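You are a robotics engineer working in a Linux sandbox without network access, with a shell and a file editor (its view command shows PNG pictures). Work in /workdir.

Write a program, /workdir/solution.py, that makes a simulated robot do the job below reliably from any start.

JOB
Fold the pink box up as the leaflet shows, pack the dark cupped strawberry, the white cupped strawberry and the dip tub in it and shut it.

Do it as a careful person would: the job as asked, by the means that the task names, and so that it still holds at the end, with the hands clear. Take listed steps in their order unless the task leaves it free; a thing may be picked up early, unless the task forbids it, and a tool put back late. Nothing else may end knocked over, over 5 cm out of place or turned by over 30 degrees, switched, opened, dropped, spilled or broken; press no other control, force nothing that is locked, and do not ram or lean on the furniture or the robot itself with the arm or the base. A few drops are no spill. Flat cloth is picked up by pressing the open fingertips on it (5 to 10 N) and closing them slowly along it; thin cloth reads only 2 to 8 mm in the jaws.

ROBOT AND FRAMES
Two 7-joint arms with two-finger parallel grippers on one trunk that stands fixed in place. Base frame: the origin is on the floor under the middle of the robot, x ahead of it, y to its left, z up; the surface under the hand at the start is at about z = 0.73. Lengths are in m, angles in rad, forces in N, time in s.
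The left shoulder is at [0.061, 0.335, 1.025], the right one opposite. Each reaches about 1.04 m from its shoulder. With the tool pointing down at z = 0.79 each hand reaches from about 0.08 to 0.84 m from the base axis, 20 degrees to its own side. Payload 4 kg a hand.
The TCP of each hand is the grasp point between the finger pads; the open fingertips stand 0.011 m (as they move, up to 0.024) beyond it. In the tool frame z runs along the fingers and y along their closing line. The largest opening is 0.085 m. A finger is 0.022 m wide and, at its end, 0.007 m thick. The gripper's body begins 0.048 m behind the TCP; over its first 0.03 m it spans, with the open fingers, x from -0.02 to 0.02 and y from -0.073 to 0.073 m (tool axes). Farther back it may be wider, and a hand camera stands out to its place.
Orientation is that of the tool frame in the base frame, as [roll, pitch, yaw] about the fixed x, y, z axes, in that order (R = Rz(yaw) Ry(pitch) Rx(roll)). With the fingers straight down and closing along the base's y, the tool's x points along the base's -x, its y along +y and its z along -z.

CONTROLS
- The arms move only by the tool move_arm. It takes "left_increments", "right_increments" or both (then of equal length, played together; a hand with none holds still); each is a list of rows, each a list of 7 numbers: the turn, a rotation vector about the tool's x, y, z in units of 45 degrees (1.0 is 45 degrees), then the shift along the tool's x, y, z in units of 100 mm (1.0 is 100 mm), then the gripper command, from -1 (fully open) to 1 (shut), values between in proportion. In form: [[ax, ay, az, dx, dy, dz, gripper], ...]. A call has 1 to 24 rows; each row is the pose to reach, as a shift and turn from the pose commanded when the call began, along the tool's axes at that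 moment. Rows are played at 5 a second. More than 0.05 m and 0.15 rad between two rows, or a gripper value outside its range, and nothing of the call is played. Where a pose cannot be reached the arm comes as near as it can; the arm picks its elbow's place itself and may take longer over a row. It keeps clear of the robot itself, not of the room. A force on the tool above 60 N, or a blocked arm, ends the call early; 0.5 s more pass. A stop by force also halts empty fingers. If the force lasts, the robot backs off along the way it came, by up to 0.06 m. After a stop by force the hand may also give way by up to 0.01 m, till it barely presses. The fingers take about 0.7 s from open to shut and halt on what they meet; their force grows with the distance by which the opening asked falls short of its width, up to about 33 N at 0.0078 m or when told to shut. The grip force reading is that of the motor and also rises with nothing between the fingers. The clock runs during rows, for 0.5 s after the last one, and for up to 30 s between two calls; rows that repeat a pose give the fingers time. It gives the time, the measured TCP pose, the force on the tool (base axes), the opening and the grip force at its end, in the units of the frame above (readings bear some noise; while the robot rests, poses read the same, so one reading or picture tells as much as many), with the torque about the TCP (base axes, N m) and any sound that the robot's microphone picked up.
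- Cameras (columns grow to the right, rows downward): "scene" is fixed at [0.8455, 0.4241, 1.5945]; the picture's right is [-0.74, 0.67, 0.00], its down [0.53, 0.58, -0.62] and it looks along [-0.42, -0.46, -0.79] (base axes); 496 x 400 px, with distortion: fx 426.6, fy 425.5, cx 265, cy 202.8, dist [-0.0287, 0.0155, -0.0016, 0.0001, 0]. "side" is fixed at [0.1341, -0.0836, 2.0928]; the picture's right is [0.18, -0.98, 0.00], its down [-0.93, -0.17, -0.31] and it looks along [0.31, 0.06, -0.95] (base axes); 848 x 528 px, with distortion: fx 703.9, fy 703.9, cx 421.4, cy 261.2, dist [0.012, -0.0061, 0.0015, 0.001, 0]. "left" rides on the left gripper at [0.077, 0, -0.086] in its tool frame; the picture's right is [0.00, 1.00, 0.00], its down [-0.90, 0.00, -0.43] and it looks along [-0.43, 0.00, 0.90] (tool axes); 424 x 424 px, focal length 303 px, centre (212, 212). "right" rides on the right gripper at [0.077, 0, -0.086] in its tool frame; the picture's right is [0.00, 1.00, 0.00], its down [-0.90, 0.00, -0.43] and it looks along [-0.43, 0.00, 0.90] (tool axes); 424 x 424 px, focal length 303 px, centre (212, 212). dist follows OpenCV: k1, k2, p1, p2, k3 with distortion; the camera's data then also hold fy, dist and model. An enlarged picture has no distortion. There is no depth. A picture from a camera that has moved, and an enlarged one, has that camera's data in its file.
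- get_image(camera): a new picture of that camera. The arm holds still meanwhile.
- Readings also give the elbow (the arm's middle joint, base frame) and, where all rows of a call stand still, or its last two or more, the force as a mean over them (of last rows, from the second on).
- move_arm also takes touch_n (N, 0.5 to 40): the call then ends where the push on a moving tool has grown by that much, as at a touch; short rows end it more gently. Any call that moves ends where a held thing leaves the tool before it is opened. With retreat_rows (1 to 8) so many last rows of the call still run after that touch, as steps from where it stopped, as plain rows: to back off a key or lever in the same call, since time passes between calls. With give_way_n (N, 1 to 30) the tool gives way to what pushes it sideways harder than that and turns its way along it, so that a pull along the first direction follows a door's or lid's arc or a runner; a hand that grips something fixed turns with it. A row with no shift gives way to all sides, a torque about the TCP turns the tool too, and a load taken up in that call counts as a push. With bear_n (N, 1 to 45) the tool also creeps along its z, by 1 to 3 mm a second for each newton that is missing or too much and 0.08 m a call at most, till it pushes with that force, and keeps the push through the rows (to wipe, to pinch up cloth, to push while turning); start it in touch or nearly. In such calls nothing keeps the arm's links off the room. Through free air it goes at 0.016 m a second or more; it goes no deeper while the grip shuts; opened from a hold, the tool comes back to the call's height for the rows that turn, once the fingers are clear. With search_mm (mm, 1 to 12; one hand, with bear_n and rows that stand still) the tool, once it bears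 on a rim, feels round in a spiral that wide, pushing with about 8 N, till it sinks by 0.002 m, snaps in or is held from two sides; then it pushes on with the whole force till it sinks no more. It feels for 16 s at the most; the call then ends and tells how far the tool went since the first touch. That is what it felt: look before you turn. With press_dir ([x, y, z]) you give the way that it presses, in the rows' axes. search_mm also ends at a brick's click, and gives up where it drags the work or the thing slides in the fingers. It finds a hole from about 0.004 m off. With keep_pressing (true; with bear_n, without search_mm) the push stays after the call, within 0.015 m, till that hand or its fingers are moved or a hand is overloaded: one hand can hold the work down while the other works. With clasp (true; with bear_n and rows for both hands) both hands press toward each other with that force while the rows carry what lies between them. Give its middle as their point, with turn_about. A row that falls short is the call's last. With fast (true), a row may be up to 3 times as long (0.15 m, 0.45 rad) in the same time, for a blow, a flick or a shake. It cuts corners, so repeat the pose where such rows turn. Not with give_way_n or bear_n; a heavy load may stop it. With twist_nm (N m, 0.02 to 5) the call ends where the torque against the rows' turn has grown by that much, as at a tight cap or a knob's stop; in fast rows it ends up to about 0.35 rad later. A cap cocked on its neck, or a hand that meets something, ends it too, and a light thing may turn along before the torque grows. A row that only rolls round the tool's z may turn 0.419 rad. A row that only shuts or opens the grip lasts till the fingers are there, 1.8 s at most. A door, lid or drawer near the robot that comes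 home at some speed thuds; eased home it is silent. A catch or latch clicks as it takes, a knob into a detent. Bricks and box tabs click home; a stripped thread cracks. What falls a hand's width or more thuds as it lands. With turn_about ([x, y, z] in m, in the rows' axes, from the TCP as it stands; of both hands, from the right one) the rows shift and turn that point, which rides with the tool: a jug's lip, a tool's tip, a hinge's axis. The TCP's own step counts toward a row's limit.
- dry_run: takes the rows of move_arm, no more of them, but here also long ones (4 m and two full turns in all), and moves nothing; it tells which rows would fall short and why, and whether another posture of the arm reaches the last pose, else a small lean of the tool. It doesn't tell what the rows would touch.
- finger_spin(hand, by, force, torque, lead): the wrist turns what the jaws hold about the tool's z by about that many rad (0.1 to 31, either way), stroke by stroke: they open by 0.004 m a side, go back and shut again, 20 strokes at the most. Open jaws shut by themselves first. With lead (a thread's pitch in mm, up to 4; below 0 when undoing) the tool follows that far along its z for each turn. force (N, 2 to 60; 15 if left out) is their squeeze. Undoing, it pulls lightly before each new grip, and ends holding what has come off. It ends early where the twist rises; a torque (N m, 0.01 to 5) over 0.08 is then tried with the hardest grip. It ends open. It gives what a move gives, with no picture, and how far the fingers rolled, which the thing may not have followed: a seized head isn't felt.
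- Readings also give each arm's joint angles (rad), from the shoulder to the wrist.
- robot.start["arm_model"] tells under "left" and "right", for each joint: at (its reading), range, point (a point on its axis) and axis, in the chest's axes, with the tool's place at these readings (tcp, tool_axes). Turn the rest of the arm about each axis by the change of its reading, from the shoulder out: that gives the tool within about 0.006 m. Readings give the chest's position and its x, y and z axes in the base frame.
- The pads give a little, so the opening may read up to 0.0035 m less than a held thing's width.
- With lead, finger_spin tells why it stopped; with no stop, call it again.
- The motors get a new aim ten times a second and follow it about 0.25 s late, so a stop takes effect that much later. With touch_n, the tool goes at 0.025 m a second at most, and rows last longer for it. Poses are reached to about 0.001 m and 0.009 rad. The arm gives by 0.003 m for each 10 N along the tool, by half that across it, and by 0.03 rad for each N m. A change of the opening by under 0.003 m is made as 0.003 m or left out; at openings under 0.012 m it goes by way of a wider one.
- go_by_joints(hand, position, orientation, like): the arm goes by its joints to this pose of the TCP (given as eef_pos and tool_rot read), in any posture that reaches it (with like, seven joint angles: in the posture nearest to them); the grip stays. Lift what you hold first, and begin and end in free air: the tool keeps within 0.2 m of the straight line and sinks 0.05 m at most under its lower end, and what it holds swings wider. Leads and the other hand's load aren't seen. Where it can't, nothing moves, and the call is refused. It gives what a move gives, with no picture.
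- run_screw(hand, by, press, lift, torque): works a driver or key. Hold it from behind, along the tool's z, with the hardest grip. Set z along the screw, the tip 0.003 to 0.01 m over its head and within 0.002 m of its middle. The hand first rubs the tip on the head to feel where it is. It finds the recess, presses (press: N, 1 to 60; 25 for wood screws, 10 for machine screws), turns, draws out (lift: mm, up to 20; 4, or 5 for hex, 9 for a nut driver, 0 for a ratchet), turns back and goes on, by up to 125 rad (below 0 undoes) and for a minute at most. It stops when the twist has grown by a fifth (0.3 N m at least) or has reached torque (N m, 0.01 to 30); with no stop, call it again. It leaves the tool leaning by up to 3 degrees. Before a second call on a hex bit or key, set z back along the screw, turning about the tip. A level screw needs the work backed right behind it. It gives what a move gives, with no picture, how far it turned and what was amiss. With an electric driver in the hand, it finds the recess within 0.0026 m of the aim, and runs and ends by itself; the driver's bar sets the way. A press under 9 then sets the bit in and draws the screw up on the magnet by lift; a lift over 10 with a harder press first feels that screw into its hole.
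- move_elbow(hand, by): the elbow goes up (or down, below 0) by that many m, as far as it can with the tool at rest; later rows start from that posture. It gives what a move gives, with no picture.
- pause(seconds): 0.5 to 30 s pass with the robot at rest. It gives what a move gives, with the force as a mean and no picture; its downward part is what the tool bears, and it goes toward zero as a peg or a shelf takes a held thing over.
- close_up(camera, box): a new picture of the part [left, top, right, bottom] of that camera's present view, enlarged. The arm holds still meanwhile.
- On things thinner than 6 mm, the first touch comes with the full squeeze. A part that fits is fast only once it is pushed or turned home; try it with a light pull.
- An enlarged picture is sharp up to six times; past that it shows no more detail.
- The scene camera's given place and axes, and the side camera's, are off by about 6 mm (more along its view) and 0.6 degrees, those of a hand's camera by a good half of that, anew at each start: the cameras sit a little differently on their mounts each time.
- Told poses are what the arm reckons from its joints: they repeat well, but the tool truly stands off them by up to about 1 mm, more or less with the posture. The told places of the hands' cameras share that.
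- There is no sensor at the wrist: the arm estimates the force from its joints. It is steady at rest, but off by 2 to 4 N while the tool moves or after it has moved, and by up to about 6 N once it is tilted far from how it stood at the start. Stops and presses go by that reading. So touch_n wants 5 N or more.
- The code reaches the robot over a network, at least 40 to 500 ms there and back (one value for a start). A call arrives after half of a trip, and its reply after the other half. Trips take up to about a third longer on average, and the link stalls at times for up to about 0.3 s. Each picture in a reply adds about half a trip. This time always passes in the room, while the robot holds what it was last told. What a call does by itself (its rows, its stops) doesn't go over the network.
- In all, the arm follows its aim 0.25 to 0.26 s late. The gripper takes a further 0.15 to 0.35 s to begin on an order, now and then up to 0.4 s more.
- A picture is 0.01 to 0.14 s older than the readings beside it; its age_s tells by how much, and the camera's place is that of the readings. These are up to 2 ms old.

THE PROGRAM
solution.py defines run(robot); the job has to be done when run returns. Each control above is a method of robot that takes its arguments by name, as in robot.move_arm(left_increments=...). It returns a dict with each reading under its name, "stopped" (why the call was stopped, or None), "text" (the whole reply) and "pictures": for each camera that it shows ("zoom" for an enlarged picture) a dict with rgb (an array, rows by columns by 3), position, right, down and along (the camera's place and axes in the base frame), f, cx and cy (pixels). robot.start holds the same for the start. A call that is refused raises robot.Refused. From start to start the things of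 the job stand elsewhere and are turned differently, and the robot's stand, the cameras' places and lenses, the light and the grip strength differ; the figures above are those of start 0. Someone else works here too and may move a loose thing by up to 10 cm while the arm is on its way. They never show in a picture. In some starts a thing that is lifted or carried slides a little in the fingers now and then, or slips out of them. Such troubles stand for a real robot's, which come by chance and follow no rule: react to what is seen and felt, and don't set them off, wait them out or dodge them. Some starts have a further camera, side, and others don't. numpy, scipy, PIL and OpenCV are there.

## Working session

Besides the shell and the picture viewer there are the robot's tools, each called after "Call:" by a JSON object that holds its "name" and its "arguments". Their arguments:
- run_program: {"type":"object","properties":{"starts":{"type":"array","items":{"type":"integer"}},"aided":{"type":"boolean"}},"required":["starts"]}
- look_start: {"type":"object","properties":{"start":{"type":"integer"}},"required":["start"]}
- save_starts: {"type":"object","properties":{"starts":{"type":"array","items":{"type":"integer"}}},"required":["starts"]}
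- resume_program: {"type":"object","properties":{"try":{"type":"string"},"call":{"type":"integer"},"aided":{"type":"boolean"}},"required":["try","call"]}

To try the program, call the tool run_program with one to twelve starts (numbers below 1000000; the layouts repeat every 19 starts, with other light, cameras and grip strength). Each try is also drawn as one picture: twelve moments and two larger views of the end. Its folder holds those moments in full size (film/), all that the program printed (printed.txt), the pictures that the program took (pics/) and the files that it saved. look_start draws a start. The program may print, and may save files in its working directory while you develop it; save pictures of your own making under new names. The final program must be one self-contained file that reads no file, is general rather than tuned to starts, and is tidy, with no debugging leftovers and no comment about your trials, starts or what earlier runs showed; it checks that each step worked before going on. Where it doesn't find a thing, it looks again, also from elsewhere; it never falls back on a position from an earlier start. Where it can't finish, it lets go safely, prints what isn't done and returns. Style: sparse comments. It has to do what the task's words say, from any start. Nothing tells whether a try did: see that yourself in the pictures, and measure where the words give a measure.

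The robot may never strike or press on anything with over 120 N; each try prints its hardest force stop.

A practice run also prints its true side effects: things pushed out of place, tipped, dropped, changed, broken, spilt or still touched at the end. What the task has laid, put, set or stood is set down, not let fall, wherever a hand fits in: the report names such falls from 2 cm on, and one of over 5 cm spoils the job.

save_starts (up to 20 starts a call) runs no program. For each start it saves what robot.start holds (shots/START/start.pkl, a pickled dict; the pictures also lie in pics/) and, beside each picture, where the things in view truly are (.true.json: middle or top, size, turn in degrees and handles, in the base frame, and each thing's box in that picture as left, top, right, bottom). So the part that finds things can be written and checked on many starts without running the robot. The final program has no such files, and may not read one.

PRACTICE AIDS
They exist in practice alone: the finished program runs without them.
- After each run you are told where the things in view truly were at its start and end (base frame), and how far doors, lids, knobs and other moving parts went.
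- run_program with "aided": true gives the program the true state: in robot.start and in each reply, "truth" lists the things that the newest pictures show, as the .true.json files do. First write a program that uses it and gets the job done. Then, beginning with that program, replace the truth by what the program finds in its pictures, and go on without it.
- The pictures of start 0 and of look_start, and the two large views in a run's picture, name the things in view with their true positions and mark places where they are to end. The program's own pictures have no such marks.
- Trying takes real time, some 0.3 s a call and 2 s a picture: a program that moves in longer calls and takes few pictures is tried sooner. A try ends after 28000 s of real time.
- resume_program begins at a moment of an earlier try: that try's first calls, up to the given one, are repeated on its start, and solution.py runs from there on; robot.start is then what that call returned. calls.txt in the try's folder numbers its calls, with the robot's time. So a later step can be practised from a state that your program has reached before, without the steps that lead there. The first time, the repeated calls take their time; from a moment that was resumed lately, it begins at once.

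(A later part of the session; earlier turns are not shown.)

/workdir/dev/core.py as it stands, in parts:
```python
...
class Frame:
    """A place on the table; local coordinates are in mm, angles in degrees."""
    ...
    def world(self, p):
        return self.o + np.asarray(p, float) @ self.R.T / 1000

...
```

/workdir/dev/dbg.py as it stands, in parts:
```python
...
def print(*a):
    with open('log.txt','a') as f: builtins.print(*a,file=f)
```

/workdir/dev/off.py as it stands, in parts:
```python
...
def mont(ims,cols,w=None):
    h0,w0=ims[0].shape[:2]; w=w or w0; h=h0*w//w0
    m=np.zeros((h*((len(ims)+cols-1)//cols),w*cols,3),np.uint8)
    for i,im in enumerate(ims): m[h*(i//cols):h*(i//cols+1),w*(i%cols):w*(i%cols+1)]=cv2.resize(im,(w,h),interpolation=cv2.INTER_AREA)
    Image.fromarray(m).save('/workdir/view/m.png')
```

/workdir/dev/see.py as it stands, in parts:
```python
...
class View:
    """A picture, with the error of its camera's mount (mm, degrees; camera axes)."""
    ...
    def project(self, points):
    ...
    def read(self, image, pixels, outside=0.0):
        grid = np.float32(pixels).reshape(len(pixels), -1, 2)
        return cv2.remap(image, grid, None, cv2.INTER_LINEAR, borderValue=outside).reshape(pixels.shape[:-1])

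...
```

```bash
cd /workdir && cat dev/dbg.py dev/x_full_aided.py dev/x.py dev/b.sh dev/off.py dev/mont.py
```

```text
import pickle
from PIL import Image
np.set_printoptions(precision=1, suppress=True, linewidth=170)
KNOWN=('stops so far','time','left','right','chest')
def _note(self):
    for l in self.last['text'].split('\n'):
        if (not l.startswith(KNOWN) or 'hand' in l[:12]) and 'hardest press' not in l: print('   >>',self.last['time'],l[:200])
Arms.note=_note
PIV={'pink box back wall':(0,76.5),'pink box front wall':(0,-76.5),'pink box left side':(-91.5,0),'pink box right side':(91.5,0)}
def true_box(truth,prev=None):
    A=[];Bq=[]
    th={t['name']:t for t in truth}
    for n,q in PIV.items():
        if n in th: A.append(q); Bq.append(th[n]['pivot'][:2])
    if 'pink box' in th: A.append((0,0)); Bq.append(th['pink box']['centre'][:2])
    ax=[np.degrees(np.arctan2(th[n]['axis'][1],th[n]['axis'][0])) for n in('pink box back wall','pink box lid','pink box lid flap') if n in th]
    for n,q in (('pink box lid',125.8),('pink box lid flap',269)):
        if n in th and abs(th[n]['pivot'][2]-0.7315)<0.002: A.append((0,q)); Bq.append(th[n]['pivot'][:2])
    if len(A)<2: print('no truth'); return prev
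    A=np.array(A)/1000;Bq=np.array(Bq); a=A-A.mean(0); b=Bq-Bq.mean(0)
    yaw=np.arctan2((a[:,0]*b[:,1]-a[:,1]*b[:,0]).sum(),(a*b).sum())
    c=Bq.mean(0)-turn(z=np.degrees(yaw))[:2,:2]@A.mean(0)
    return Frame(c[0],c[1],np.degrees(yaw))
def snap(robot,name,box,cam='side',span=170,at=(0,20,20)):
    p=robot.start['pictures'].get(cam) if 'side' in robot.start['pictures'] else None
    c=CAMS[cam]; q=box.world(at)-c['position']; z=q@c['along']; x=c['f']*(q@c['right'])/z+c['cx']; y=c['f']*(q@c['down'])/z+c['cy']; s=c['f']*span/1000/z
    H,W=c['shape']
    r=robot.close_up(camera=cam,box=[int(max(0,x-s*1.3)),int(max(0,y-s*.8)),int(min(W,x+s*1.3)),int(min(H,y+s*.8))])
    Image.fromarray(r['pictures']['zoom']['rgb']).save(name+'.png')
    if 'truth' not in r: return box
    nb=true_box(r['truth'],box)
    th={t['name']:t for t in r['truth']}
    if 'pink box lid' in th and 'pink box back wall' not in th:
        q=nb.local(th['pink box lid']['pivot']); r['truth'].append({'name':'pink box back wall','now':np.degrees(np.arctan2(q[2]-1.5,q[1]-76.5))})
    print(name,' '.join(f"{''.join(w[0] for w in t['name'][9:].split())}={t['now']:.0f}" for t in sorted(r['truth'],key=lambda t:t['name']) if abs(t.get('now',0))>1.5 and t['name'][9:] not in HIDE),'box',box.local(nb.o)[:2],round(nb.yaw-box.yaw,1),[t['tilt'] for t in r['truth'] if t['name']=='pink box'])
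    global TRUTH; TRUTH=r['truth']
    return nb
CAMS={}
def cams(robot):
    for c in('side','scene'):
        p=robot.start['pictures'].get(c) or robot.get_image(camera=c)['pictures'][c]
        CAMS[c]={k:(np.array(v) if k in('position','right','down','along') else v) for k,v in p.items() if k!='rgb'}; CAMS[c]['shape']=p['rgb'].shape[:2]
def tip_of(arms,box,h,off=(0,0)):
    p,R=arms.pose(h); return box.local(p+R[:,2]*reach(arms.opening(h))/1000)+vec(*off,0)
HIDE=()
NLOOK=[0]
def look(arms,box,name,**views):
    """views: hand=(u,v,head[,height])"""
    arms.go(150,**{h:in_reach(h,box.pose((v[0],v[1],v[3] if len(v)>3 else 210),v[2],w=85)) for h,v in views.items()})
    truth={}
    for h in views:
        r=arms.robot.get_image(camera=h); p=dict(r['pictures'][h]); NLOOK[0]+=1
        t2=arms.robot.get_image(camera='scene') if False else None
        truth.update({t['name']:t for t in r.get('truth',[])})
        pickle.dump(dict(pic=p,hand=h,pose=arms.pose(h),truth=r.get('truth'),name=name),open(f'look{NLOOK[0]:02d}_{name}_{h}.pkl','wb'))
    nb=true_box(list(truth.values()),box)
    print(name,arms.last['time'],' '.join(f"{''.join(w[0] for w in t['name'][9:].split())}={t['now']:.0f}" for t in sorted(truth.values(),key=lambda t:t['name']) if abs(t.get('now',0))>1.5),'box',box.local(nb.o)[:2],round(nb.yaw-box.yaw,1))
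    global TRUTH; TRUTH=list(truth.values())
    return nb
BASE=Frame(0,0,0)
def park(arms,h):
    arms.go(200,**{h:BASE.pose((400,380 if h=='left' else -360,270),270 if h=='left' else 360,w=85)})
import builtins
def print(*a):
    with open('log.txt','a') as f: builtins.print(*a,file=f)
HIDE=()
def run(robot):
    cams(robot)
    arms=Arms(robot); box=true_box(robot.start['truth'])
    things={t['name']:t for t in robot.start['truth']}
    park(arms,'left')
    for head in (540,450,360,270): box=look(arms,box,'cal',right=(0,20,head,230))
    park(arms,'right')
    for head in (180,270,360,450): box=look(arms,box,'cal',left=(0,70,head,230))
    park(arms,'left')
    for su in (-1,1):
        hold(arms,box,'right',(su*15,-40),270,(0,-25))
        box=look(arms,box,'held',left=(0,130,450))
        raise_panel(arms,box,'left',(su*91.5,35),(su,0),49.3,90,171)
        let_go(arms,box,'right')
    hold(arms,box,'right',(0,-40),270,(0,-25))
    box=look(arms,box,'sides',left=(0,130,450))
    for su in (1,-1): turn_ear(arms,box,'left',su,1,90)
    box=look(arms,box,'bears',left=(0,130,450))
    let_go(arms,box,'right')
    box=look(arms,box,'bears',right=(0,-110,270))
    hold(arms,box,'left',(0,32),90,(0,25))
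    box=look(arms,box,'swap',right=(0,-110,270))
    for su in (-1,1): turn_ear(arms,box,'right',su,-1,270)
    box=look(arms,box,'fears',right=(0,-110,270))
    for su in (1,-1): nudge_side(arms,box,'right',su,-50,270)
    box=look(arms,box,'nudged',right=(0,-110,270))
    raise_front(arms,box,'right',360)
    snap(robot,'front',box,'scene')
    roll_front(arms,box,'right',360)
    box=look(arms,box,'rolled',right=(0,-110,270))
    let_go(arms,box,'left')
    box=look(arms,box,'rolled',left=(0,260,450))
    hold(arms,box,'right',(15,160),270,(0,-22),press=38)
    box=look(arms,box,'lidheld',left=(0,290,450))
    for su in (-1,1): raise_panel(arms,box,'left',(su*87,225),(su,0),41.5,90,102,push=11)
    let_go(arms,box,'right')
    hold(arms,box,'right',(-25,190),270,(-10,-22),press=38)
    box=look(arms,box,'wings',left=(0,290,450))
    raise_panel(arms,box,'left',(40,269),(0,1),40,360,158,push=12)
    let_go(arms,box,'right')
    hold(arms,box,'right',(0,-35),270,(0,-25))
    box=look(arms,box,'flap',left=(0,200,450))
    raise_lid(arms,box,'left')
    let_go(arms,box,'right')
    park(arms,'left')
    for name,u,z,w in (('dark cupped strawberry',54,10,41.6),('white cupped strawberry',-54,10,41.6),('dip tub',0,14,48)):
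        box=look(arms,box,'open',right=(0,-30,270))
        things.update({t['name']:t for t in TRUTH})
        if name not in things:
            look(arms,BASE,'tray',right=(480,-270,360,300)); things.update({t['name']:t for t in TRUTH})
        t=things[name]; item=Frame(*t['centre'][:2],t['yaw']+(90 if name=='dip tub' else 0))
        head=min((90,270),key=lambda a:abs((item.yaw+a-380+180)%360-180))
        look(arms,item,'item',right=(0,0,head,140)); things.update({t['name']:t for t in TRUTH})
        look(arms,item,'item',right=(0,0,head,70)); things.update({t['name']:t for t in TRUTH})
        t=things[name]; item=Frame(*t['centre'][:2],item.yaw)
        pack(arms,box,item,head,u,z,w)
    box=look(arms,box,'packed',right=(0,-30,270))
    arms.go(250,right=box.pose((-130,-60,250),340))
    tuck_wings(arms,box)
    arms.go(200,left=box.pose((130,200,250),380))
    box=look(arms,box,'tucked',right=(0,-90,270))
    shut_lid(arms,box)
    park(arms,'left')
    look(arms,box,'shut',right=(0,-90,270))
    park(arms,'right')
def run(robot):
    arms=Arms(robot); things={t['name']:t for t in robot.start['truth']}
    data=[]
    def view(h,frame,u,v,head,z,name):
        arms.go(150,**{h:frame.pose((u,v,z),head,w=85)})
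        r=robot.get_image(camera=h); p=dict(r['pictures'][h]); things.update({t['name']:t for t in r['truth']})
        data.append(dict(pic=p,hand=h,truth=r['truth'],name=name,time=arms.last['time'])); return p
    box=search([View(p) for p in robot.start['pictures'].values()],Frame(.48,0.03,0),{},220,np.arange(-48,49,8))
    M={}
    arms.go(200,right=BASE.pose((420,-300,280),300,w=85))
    for h,spots in (('left',((0,-80,270,160),(0,230,270,200),(0,230,450,140))),('right',((0,90,430,160),(0,-100,430,200),(0,-110,270,140)))):
        M[h]=np.zeros(6)
        views=[View(view(h,box,*s,'cal'),M[h]) for s in spots]
        b=search(views,box,{},112,np.arange(-24,25,8))
        box,_,share=fit(views,b,{},mounts=[M[h]],spans=(16,8,4,3))
        tb=true_box(list(things.values()))
        print(h,tb.local(box.o)[:2],round(box.yaw-tb.yaw,2),round(share,2),M[h])
        if h=='left': arms.go(200,left=box.pose((0,330,210),450,w=85))
    view('right',BASE,500,-270,270,280,'survey')
    view('right',BASE,500,-270,360,280,'survey')
    for name in ('dark cupped strawberry','white cupped strawberry','dip tub'):
        if name not in things: continue
        t=things[name]; item=Frame(*t['centre'][:2],t['yaw']+(90 if name=='dip tub' else 0))
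        az=bearing(item.o-SHOULDER['right'])
        head=min((90,270),key=lambda a:abs((item.yaw+a-az+60+180)%360-180))
        view('right',item,8,-6,head+25,150,name)
        view('right',item,0,0,head,85,name)
        print(name,item.local(things[name]['centre'])[:2],round(arms.swivel('right')),arms.last['right_elbow'])
    pickle.dump((data,M),open('data.pkl','wb'))
cd /workdir; cat dev/core.py dev/see.py dev/fold.py dev/dbg.py dev/x.py > solution.py; python3 -m py_compile solution.py; date +%T
# offline helpers
import pickle,glob,time,json
exec(open('/workdir/dev/core.py').read()); exec(open('/workdir/dev/see.py').read())
_d=open('/workdir/dev/dbg.py').read(); exec(_d[_d.index('PIV='):_d.index('def snap')])
from PIL import Image
np.set_printoptions(precision=2,suppress=True,linewidth=170)
NAMES={'front wall':'front','wall top':'rim','inner wall':'inner','back wall':'back','lid flap':'flap','left lid wing':'left wing','right lid wing':'right wing'}
def true_angles(truth): return {NAMES.get(t['name'][9:],t['name'][9:]):t['now'] for t in truth if 'now' in t}
def err(b,t): return np.r_[t.local(b.o)[:2],(b.yaw-t.yaw+180)%360-180]
def draw(v,box,angles,span=3):
    im=np.array(v.picture['rgb']); im=cv2.resize(im,None,fx=2,fy=2)
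    for o in faces(angles,box.local(v.eye)): cv2.polylines(im,[np.int32((v.project(box.world(o))*2+.5)*16)],True,(0,255,255),1,cv2.LINE_AA,4)
    for p in v.edges(box,angles,span)[1]: cv2.circle(im,tuple(np.int32(p*2+1)),2,(0,0,255),-1)
    return im
def mont(ims,cols,w=None):
    h0,w0=ims[0].shape[:2]; w=w or w0; h=h0*w//w0
    m=np.zeros((h*((len(ims)+cols-1)//cols),w*cols,3),np.uint8)
    for i,im in enumerate(ims): m[h*(i//cols):h*(i//cols+1),w*(i%cols):w*(i%cols+1)]=cv2.resize(im,(w,h),interpolation=cv2.INTER_AREA)
    Image.fromarray(m).save('/workdir/view/m.png')
import sys, numpy as np, cv2, glob
from PIL import Image
# usage: mont.py run cols width names...
run=sorted(glob.glob('/workdir/runs/'+(sys.argv[1] if sys.argv[1]!='-' else '')+'*'))[-1]; cols=int(sys.argv[2]); W=int(sys.argv[3])
fs=[]
for n in sys.argv[4:]: fs+=sorted(glob.glob(f'{run}/{n}.png'))
ims=[]
for f in fs:
    im=np.array(Image.open(f).convert('RGB')); im=cv2.resize(im,(W,int(im.shape[0]*W/im.shape[1])),interpolation=cv2.INTER_AREA).copy()
    cv2.putText(im,f.split('/')[-1][:-4],(4,16),0,0.55,(255,255,0),2); ims.append(im)
H=max(i.shape[0] for i in ims); ims=[np.pad(i,((0,H-i.shape[0]),(0,0),(0,0))) for i in ims]
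while len(ims)%cols: ims.append(ims[0]*0)
Image.fromarray(np.vstack([np.hstack(ims[r:r+cols]) for r in range(0,len(ims),cols)])).save('/workdir/view/m.png'); print(run,len(fs))
```

View /workdir/start0/pics/000_side.png

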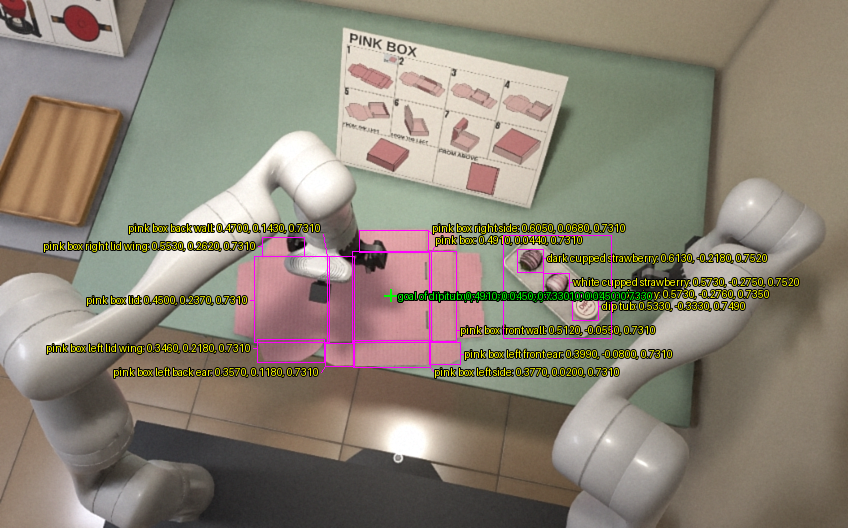

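```bash
cd /workdir && ls runs | tail -22; ls runs/054_start101; cat runs/051_start0/log.txt | head -80
```

```text
046_start0
047_start0
048_start0
049_start0
050_start0
051_start0
052_start13
052_start2
052_start3
052_start5
053_start3
053_start5
054_start101
054_start102
054_start103
054_start104
054_start105
054_start106
054_start107
054_start108
054_start109
054_start110
calls.txt
data.pkl
film
film.png
log.txt
pics
printed.txt
solution.pycat: runs/051_start0/log.txt: No such file or directory
```

```bash
cd /workdir && cat > /tmp/a.py <<'E'
exec(open('/workdir/dev/off.py').read())
ims=[]
for s in (101,103,106,109):
    data,M=pickle.load(open(f'runs/054_start{s}/data.pkl','rb'))
    for d in data[6:]:
        ims.append(np.array(d['pic']['rgb']))
mont(ims,8,240)
print([ (t['name'],t) for t in data[7]['truth'] if 'pink' not in t['name']])
E
python3 /tmp/a.py; cat runs/051_start0/printed.txt | head -100
```

```text
[('dark cupped strawberry', {'name': 'dark cupped strawberry', 'centre': [0.506, -0.324, 0.752], 'size': [0.042, 0.052, 0.037], 'yaw': -170.0, 'tilt': 0, 'foot_top_z': [0.734, 0.771]}), ('white cupped strawberry', {'name': 'white cupped strawberry', 'centre': [0.575, -0.311, 0.752], 'size': [0.042, 0.052, 0.037], 'yaw': -170.0, 'tilt': 0, 'foot_top_z': [0.734, 0.771]}), ('dip tub', {'name': 'dip tub', 'centre': [0.643, -0.298, 0.749], 'size': [0.048, 0.048, 0.031], 'yaw': 100.0, 'tilt': 0, 'foot_top_z': [0.734, 0.765]}), ('order tray', {'name': 'order tray', 'centre': [0.575, -0.311, 0.735], 'size': [0.09, 0.22, 0.011], 'yaw': 100.0, 'tilt': 0, 'foot_top_z': [0.73, 0.741]})]
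cal 6.7  box [ 0. -0.] -0.1
cal 15.1  box [0. 0.] 0.0
cal 18.6  box [-0. -0.] 0.0
cal 22.1  box [0. 0.] 0.0
cal 28.2  box [-0.  0.] 0.1
cal 31.7  box [0. 0.] 0.0
cal 35.1  box [0. 0.] 0.0
cal 38.6  box [0. 0.] 0.0
hold [-3.   0.3 41.1] [-14.7 -39.8   6.2]
held 57.6  box [ 0.2 -0. ] 0.0
edge 48.5 [-3.7 -0.6  2.3] [-102.5   35.2    3.1]
lifted [-7.7  0.2  2.5] [-85.3  35.9  38.9]
bent [-4.4  1.4 10.8] [-33.1  34.   16.8]
hold [-1.7  2.3 41.4] [ 15.8 -39.8   6.6]
held 89.3 lbe=-39 lfe=-39 ls=92 box [ 0.3 -0.3] -0.3
edge 48.1 [ 5.  -1.1 -0.1] [102.1  34.9   3.2]
lifted [ 8.5 -1.   1. ] [83.9 35.4 39.6]
bent [ 1.6 -0.   7.8] [35.  34.9 16.6]
hold [-1.9  0.2 40.3] [  1.  -41.    6.4]
sides 120.2 lbe=-39 lfe=-39 ls=92 rbe=-33 rfe=-33 rs=90 box [-0.7 -0.7] 0.3
bears 153.8 lbe=90 lfe=-39 ls=85 rbe=90 rfe=-33 rs=82 box [0.  0.3] -0.1
bears 158.5 lbe=90 lfe=-39 ls=85 rbe=90 rfe=-33 rs=82 box [-0.3 -0.1] -0.2
hold [-2.1  1.5 49. ] [ 0.1 30.9  6.5]
swap 165.7 lbe=90 lfe=-39 ls=85 rbe=90 rfe=-33 rs=82 box [ 0.2 -0.2] 0.2
fears 197.9 lbe=90 lfe=90 ls=85 rbe=90 rfe=90 rs=82 box [0. 0.] 0.0
nudged 210.6 lbe=90 lfe=90 ls=92 rbe=90 rfe=90 rs=91 box [-0.3 -0.1] -0.3
edge 102.54081632743373 [ 1.6 -2.4  1.7] [   1.3 -138.     2.5]
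front fw=45 lbe=90 lfe=90 ls=92 rbe=90 rfe=90 rs=91 box [0.1 0.3] 0.0 [0]
   >> 264.7 heard: click, click
rolled 269.9 fw=89 iw=89 lbe=90 lfe=90 ls=92 rbe=90 rfe=90 rs=91 wt=90 box [0.1 0.3] 0.0
rolled 274.9 fw=89 iw=89 lfe=90 ls=92 rfe=90 rs=91 wt=90 box [ 0.  -0.1] 0.0
hold [-0.5 -1.  43.7] [ 16.  159.6   5.7]
lidheld 282.8 iw=89 lbe=90 ls=92 rbe=90 rs=91 wt=90 box [0. 0.] 0.0
edge 40.5 [-4.9 -2.3 -0.5] [-90.  224.2   1.4]
lifted [-8.8 -1.2  0.7] [-75.9 225.   30.5]
bent [-4.5 -0.7  2.1] [-62.6 224.   34.1]
edge 41.0 [ 5.4 -0.3  0.6] [ 90.5 224.4   2.9]
lifted [ 8.5 -0.7  0.3] [ 75.7 224.6  33.3]
bent [ 2.9 -0.4  2.2] [ 62.4 224.6  35.4]
hold [-2.8 -0.7 45.7] [-24.2 190.5   5.8]
wings 321.5 iw=89 lbe=90 lfe=90 llw=48 ls=91 rbe=90 rlw=49 rs=91 box [-0.2  0.8] -0.3
edge 39.7 [-0.   7.5  4. ] [ 40.4 271.2   3.3]
lifted [ 1.  10.3  3.7] [ 41.3 257.5  31. ]
bent [ 0.6 -0.   3.4] [ 40.5 218.9  17.5]
hold [-0.7  0.6 40.3] [  0.4 -34.6   6.6]
flap 355.7 fw=89 iw=89 lbe=90 lfe=90 ls=91 lf=88 rbe=90 rfe=90 rs=91 wt=90 box [-0.6 -0.9] -0.1
l4 bw=45 fw=89 iw=89 lbe=90 lfe=90 ls=91 lf=88 rbe=90 rfe=90 rs=91 wt=90 box [ 0.1 -0.3] -0.3 [0]
[-1.2 -1.4 -2. ] [ -0.3 249.3 199.5]
open 410.2 fw=89 iw=89 lfe=90 llw=48 ls=91 l=16 lf=88 rfe=90 rlw=49 rs=91 wt=90 box [ 0.1 -0.6] -0.3
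item 412.6 fw=89 iw=89 lfe=90 llw=48 l=16 lf=88 rfe=90 rlw=49 rs=91 wt=90 box [142.5 249.8] -43.7
item 414.0 fw=89 iw=89 lfe=90 llw=48 l=16 lf=88 rfe=90 rlw=49 rs=91 wt=90 box [142.5 249.8] -43.7
open 430.9 fw=89 iw=89 lfe=90 llw=48 ls=91 l=16 lf=88 rfe=90 rlw=49 rs=91 wt=90 box [0. 0.] 0.0
item 433.4 fw=89 iw=89 lfe=90 llw=48 l=16 lf=88 rfe=90 rlw=49 rs=91 wt=90 box [212.2 249.8] -43.7
item 434.9 fw=89 iw=89 lfe=90 llw=48 l=16 lf=88 rfe=90 rlw=49 rs=91 wt=90 box [212.2 249.8] -43.7
open 451.9 fw=89 iw=89 lfe=90 llw=48 ls=91 l=16 lf=88 rfe=90 rlw=49 rs=91 wt=90 box [0. 0.] 0.0
item 454.6 bw=45 fw=89 iw=89 lfe=90 llw=48 l=16 lf=88 rfe=90 rlw=49 wt=90 box [282.8 250.5] -43.8
item 456.1 bw=45 fw=89 iw=89 lfe=90 llw=48 l=16 lf=88 rfe=90 rlw=49 wt=90 box [282.8 250.5] -43.8
packed 472.6 fw=89 iw=89 lfe=90 llw=48 ls=91 l=16 lf=88 rfe=90 rlw=49 rs=91 wt=90 box [0. 0.] 0.0
t5 bw=90 lbe=90 lfe=90 llw=98 ls=91 l=44 lf=88 rbe=90 rfe=90 rlw=101 rs=91 wt=90 box [ 0.9 -5.2] -0.1 [0]
     [ 4.2 -0.9  2.6] [ 89.1   1.9 107.3] [-2.7  3.7 -0.1] [-89.2   0.9 106.3]
tucked 500.9 fw=89 iw=89 lfe=90 llw=89 ls=91 l=59 lf=88 rfe=90 rlw=89 rs=91 wt=90 box [ 0.9 -6. ] -0.0
s2 bw=90 fw=90 iw=90 lfe=90 llw=89 ls=91 l=66 lf=97 rfe=90 rlw=88 wt=90 box [0.7 0.4] -0.2 [0]
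     [-1.2  1.7  2.4] [-0.4 -8.8 88.2] [ 1.2 -2.8 -0.5] [  1.2 -72.6  52.9]
s6 bw=90 fw=89 iw=90 lfe=90 llw=88 ls=91 l=91 lf=90 rfe=90 rlw=88 wt=90 box [ 0.8 -0.5] -0.4 [0]
     [-0.5  0.2  4. ] [ -0.2 -18.2  53.3] [-0.2  1.7 -1.9] [   0.4 -109.3   53.1]
shut 528.1 fw=89 iw=90 lfe=90 llw=88 ls=91 l=91 lf=90 rfe=90 rlw=88 rs=90 wt=90 box [ 0.7 -0.4] -0.1
```

View /workdir/view/m.png

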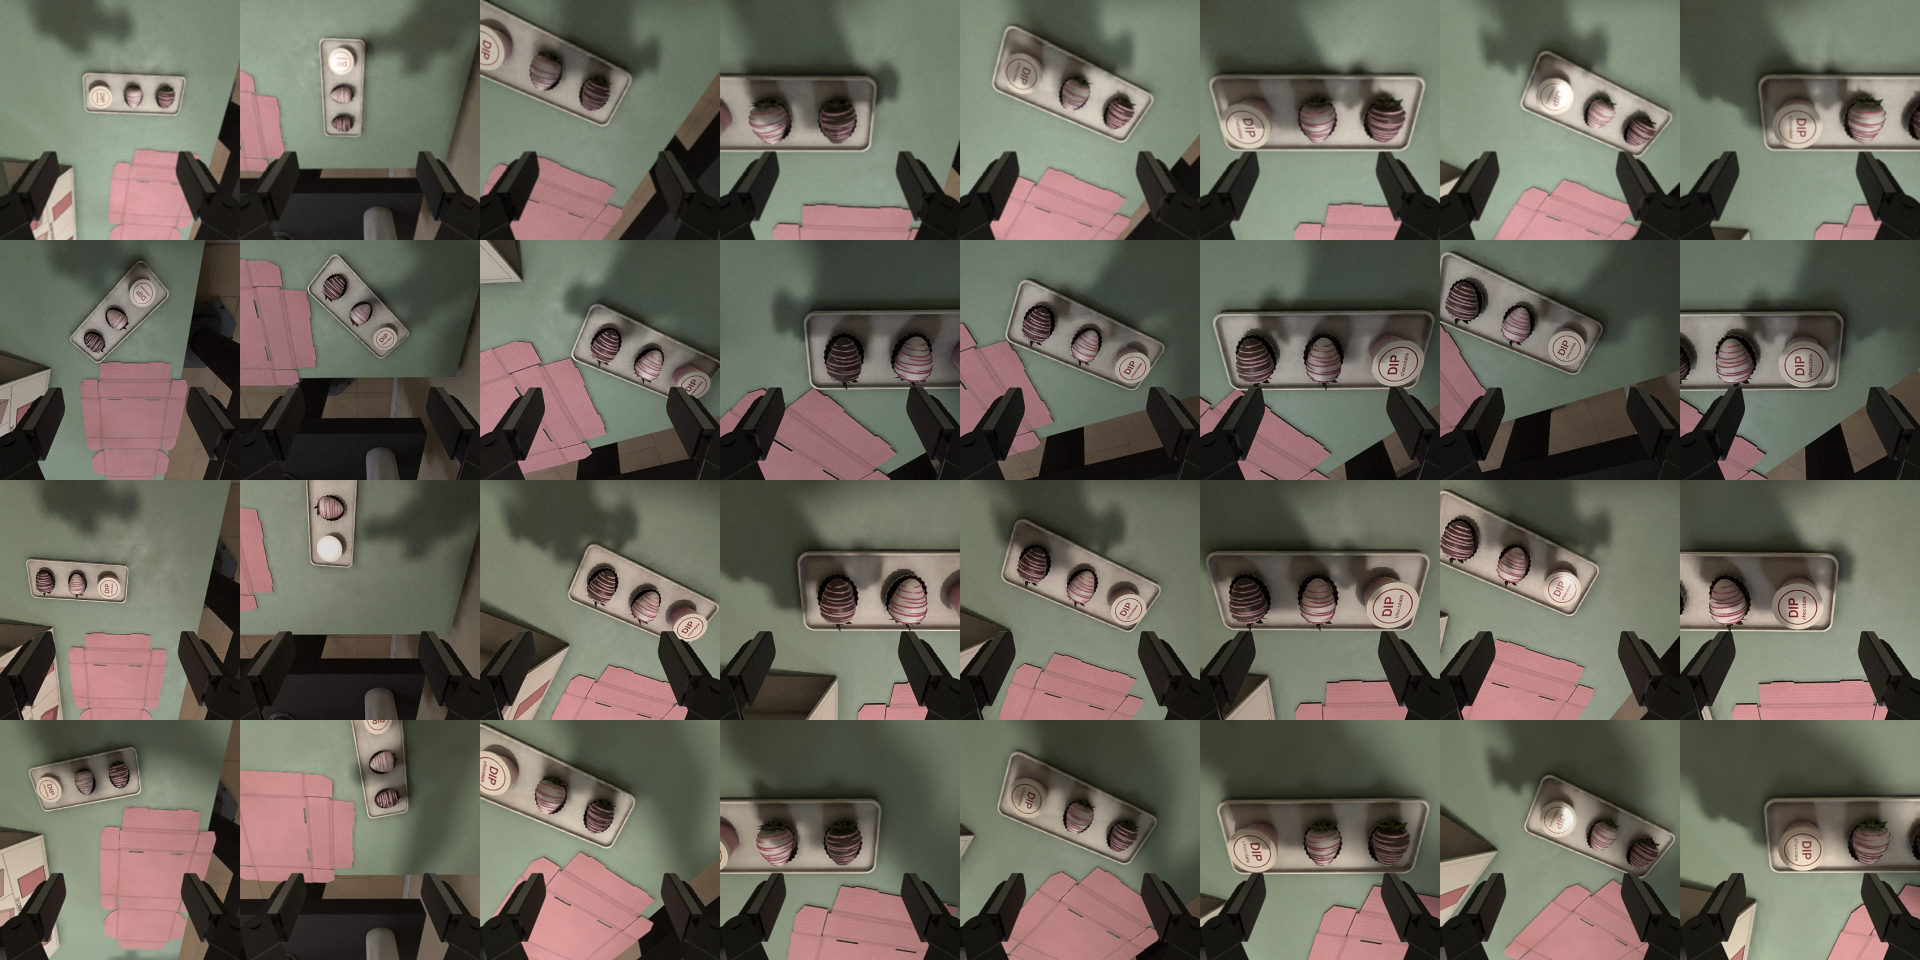

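```bash
cd /workdir && cat > /tmp/a.py <<'E'
exec(open('/workdir/dev/off.py').read())
ims=[]
def rect(v,f,z,half=45,s=0.4):
    g=np.arange(-half,half,s); P=np.stack(list(np.meshgrid(g,-g))+[np.full((len(g),len(g)),z)],-1)
    return cv2.remap(np.array(v.picture['rgb']),np.float32(v.project(f.world(P))),None,cv2.INTER_CUBIC)
for s in range(101,111):
    data,M=pickle.load(open(f'runs/054_start{s}/data.pkl','rb'))
    for d in data[8::2]:
        t=[t for t in d['truth'] if t['name']==d['name']][0]
        f=Frame(*t['centre'][:2],t['yaw']); v=View(d['pic'],M['right'])
        im=rect(v,f,35 if 'tub' in d['name'] else 16)
        c=im.shape[0]/2
        cv2.ellipse(im,(int(c),int(c)),(60,60) if 'tub' in d['name'] else (52,65),0,0,360,(0,255,255),1)
        ims.append(im)
mont(ims,9,200)
E
python3 /tmp/a.py
```

```text
(no output)
```

View /workdir/view/m.png

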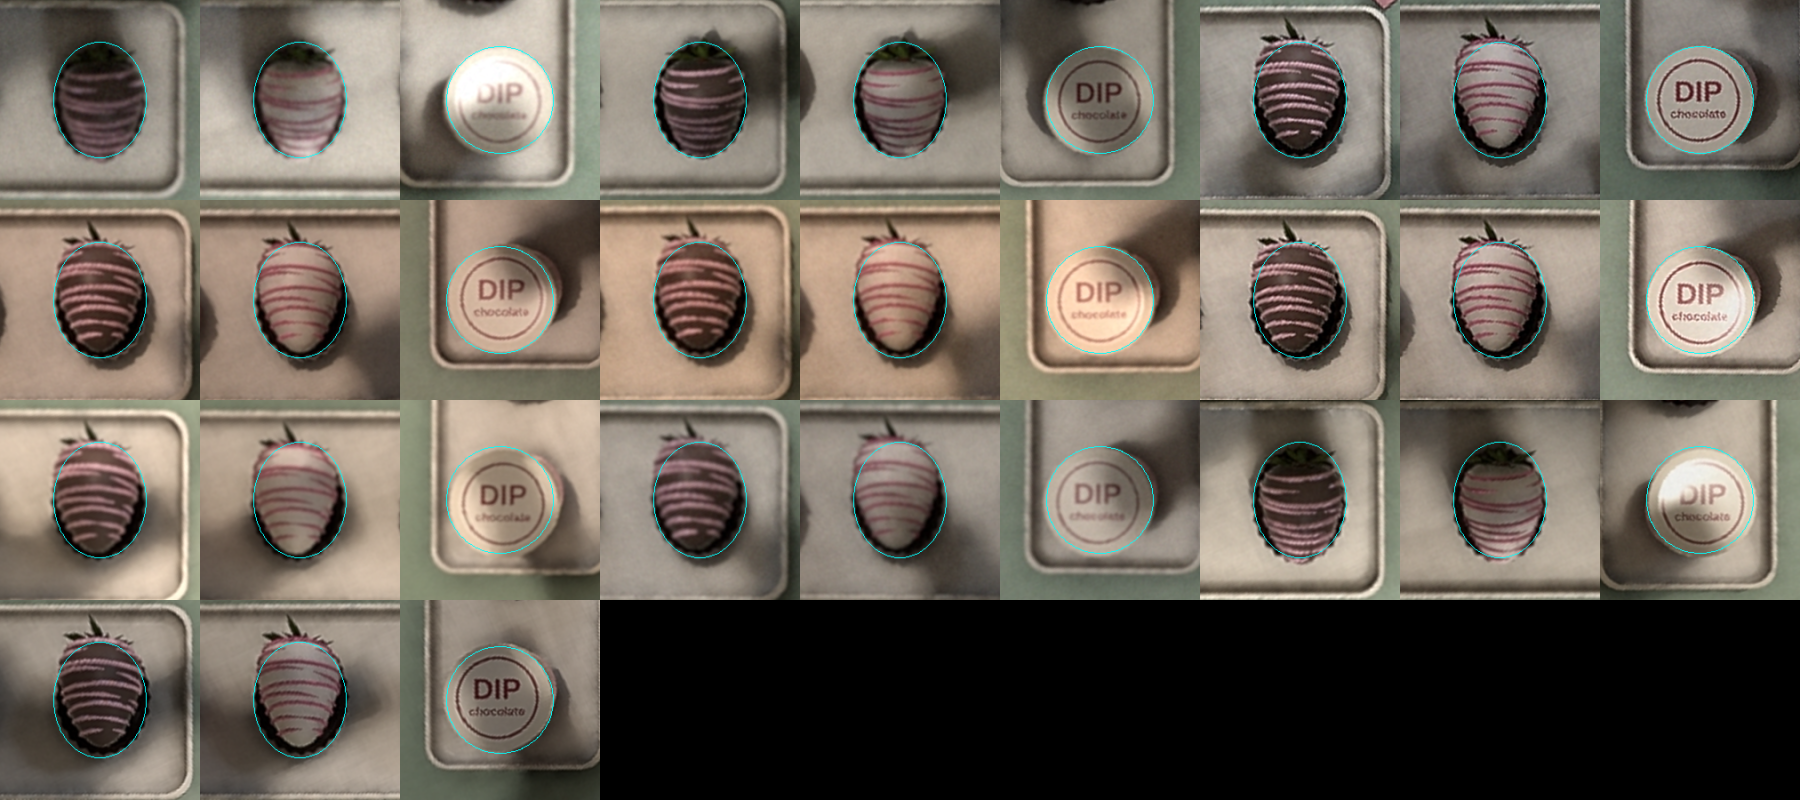

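```bash
cd /workdir && cat > /tmp/a.py <<'E'
exec(open('/workdir/dev/off.py').read())
ims=[]
def rect(v,img,f,z,half=45,s=1):
    g=np.arange(-half,half+1,s); P=np.stack(list(np.meshgrid(g,g))+[np.full((len(g),len(g)),z)],-1)
    return v.read(img,v.project(f.world(P)),np.nan)
def g(a,s): return cv2.GaussianBlur(a,(0,0),s)
for s in (101,104,108,106):
    data,M=pickle.load(open(f'runs/054_start{s}/data.pkl','rb'))
    d=data[6]
    t=[t for t in d['truth'] if t['name']=='order tray'][0]
    f=Frame(t['centre'][0],t['centre'][1]+.05,0); v=View(d['pic'],M['right'])
    red=np.nan_to_num(rect(v,v.red,f,28,190)); L=np.nan_to_num(rect(v,v.light,f,28,190),nan=4)
    r=red/np.exp(g(L,6))
    ink=g(r,.8)-g(r,2.5)
    ims+= [np.uint8(np.clip(x,0,1)*255)[...,None].repeat(3,2) for x in ((L-2.5)/3, r*1.5+.3, ink*8+.5, g(np.abs(ink),5)*25)]
mont(ims,8,240)
E
python3 /tmp/a.py
```

```text
(no output)
```

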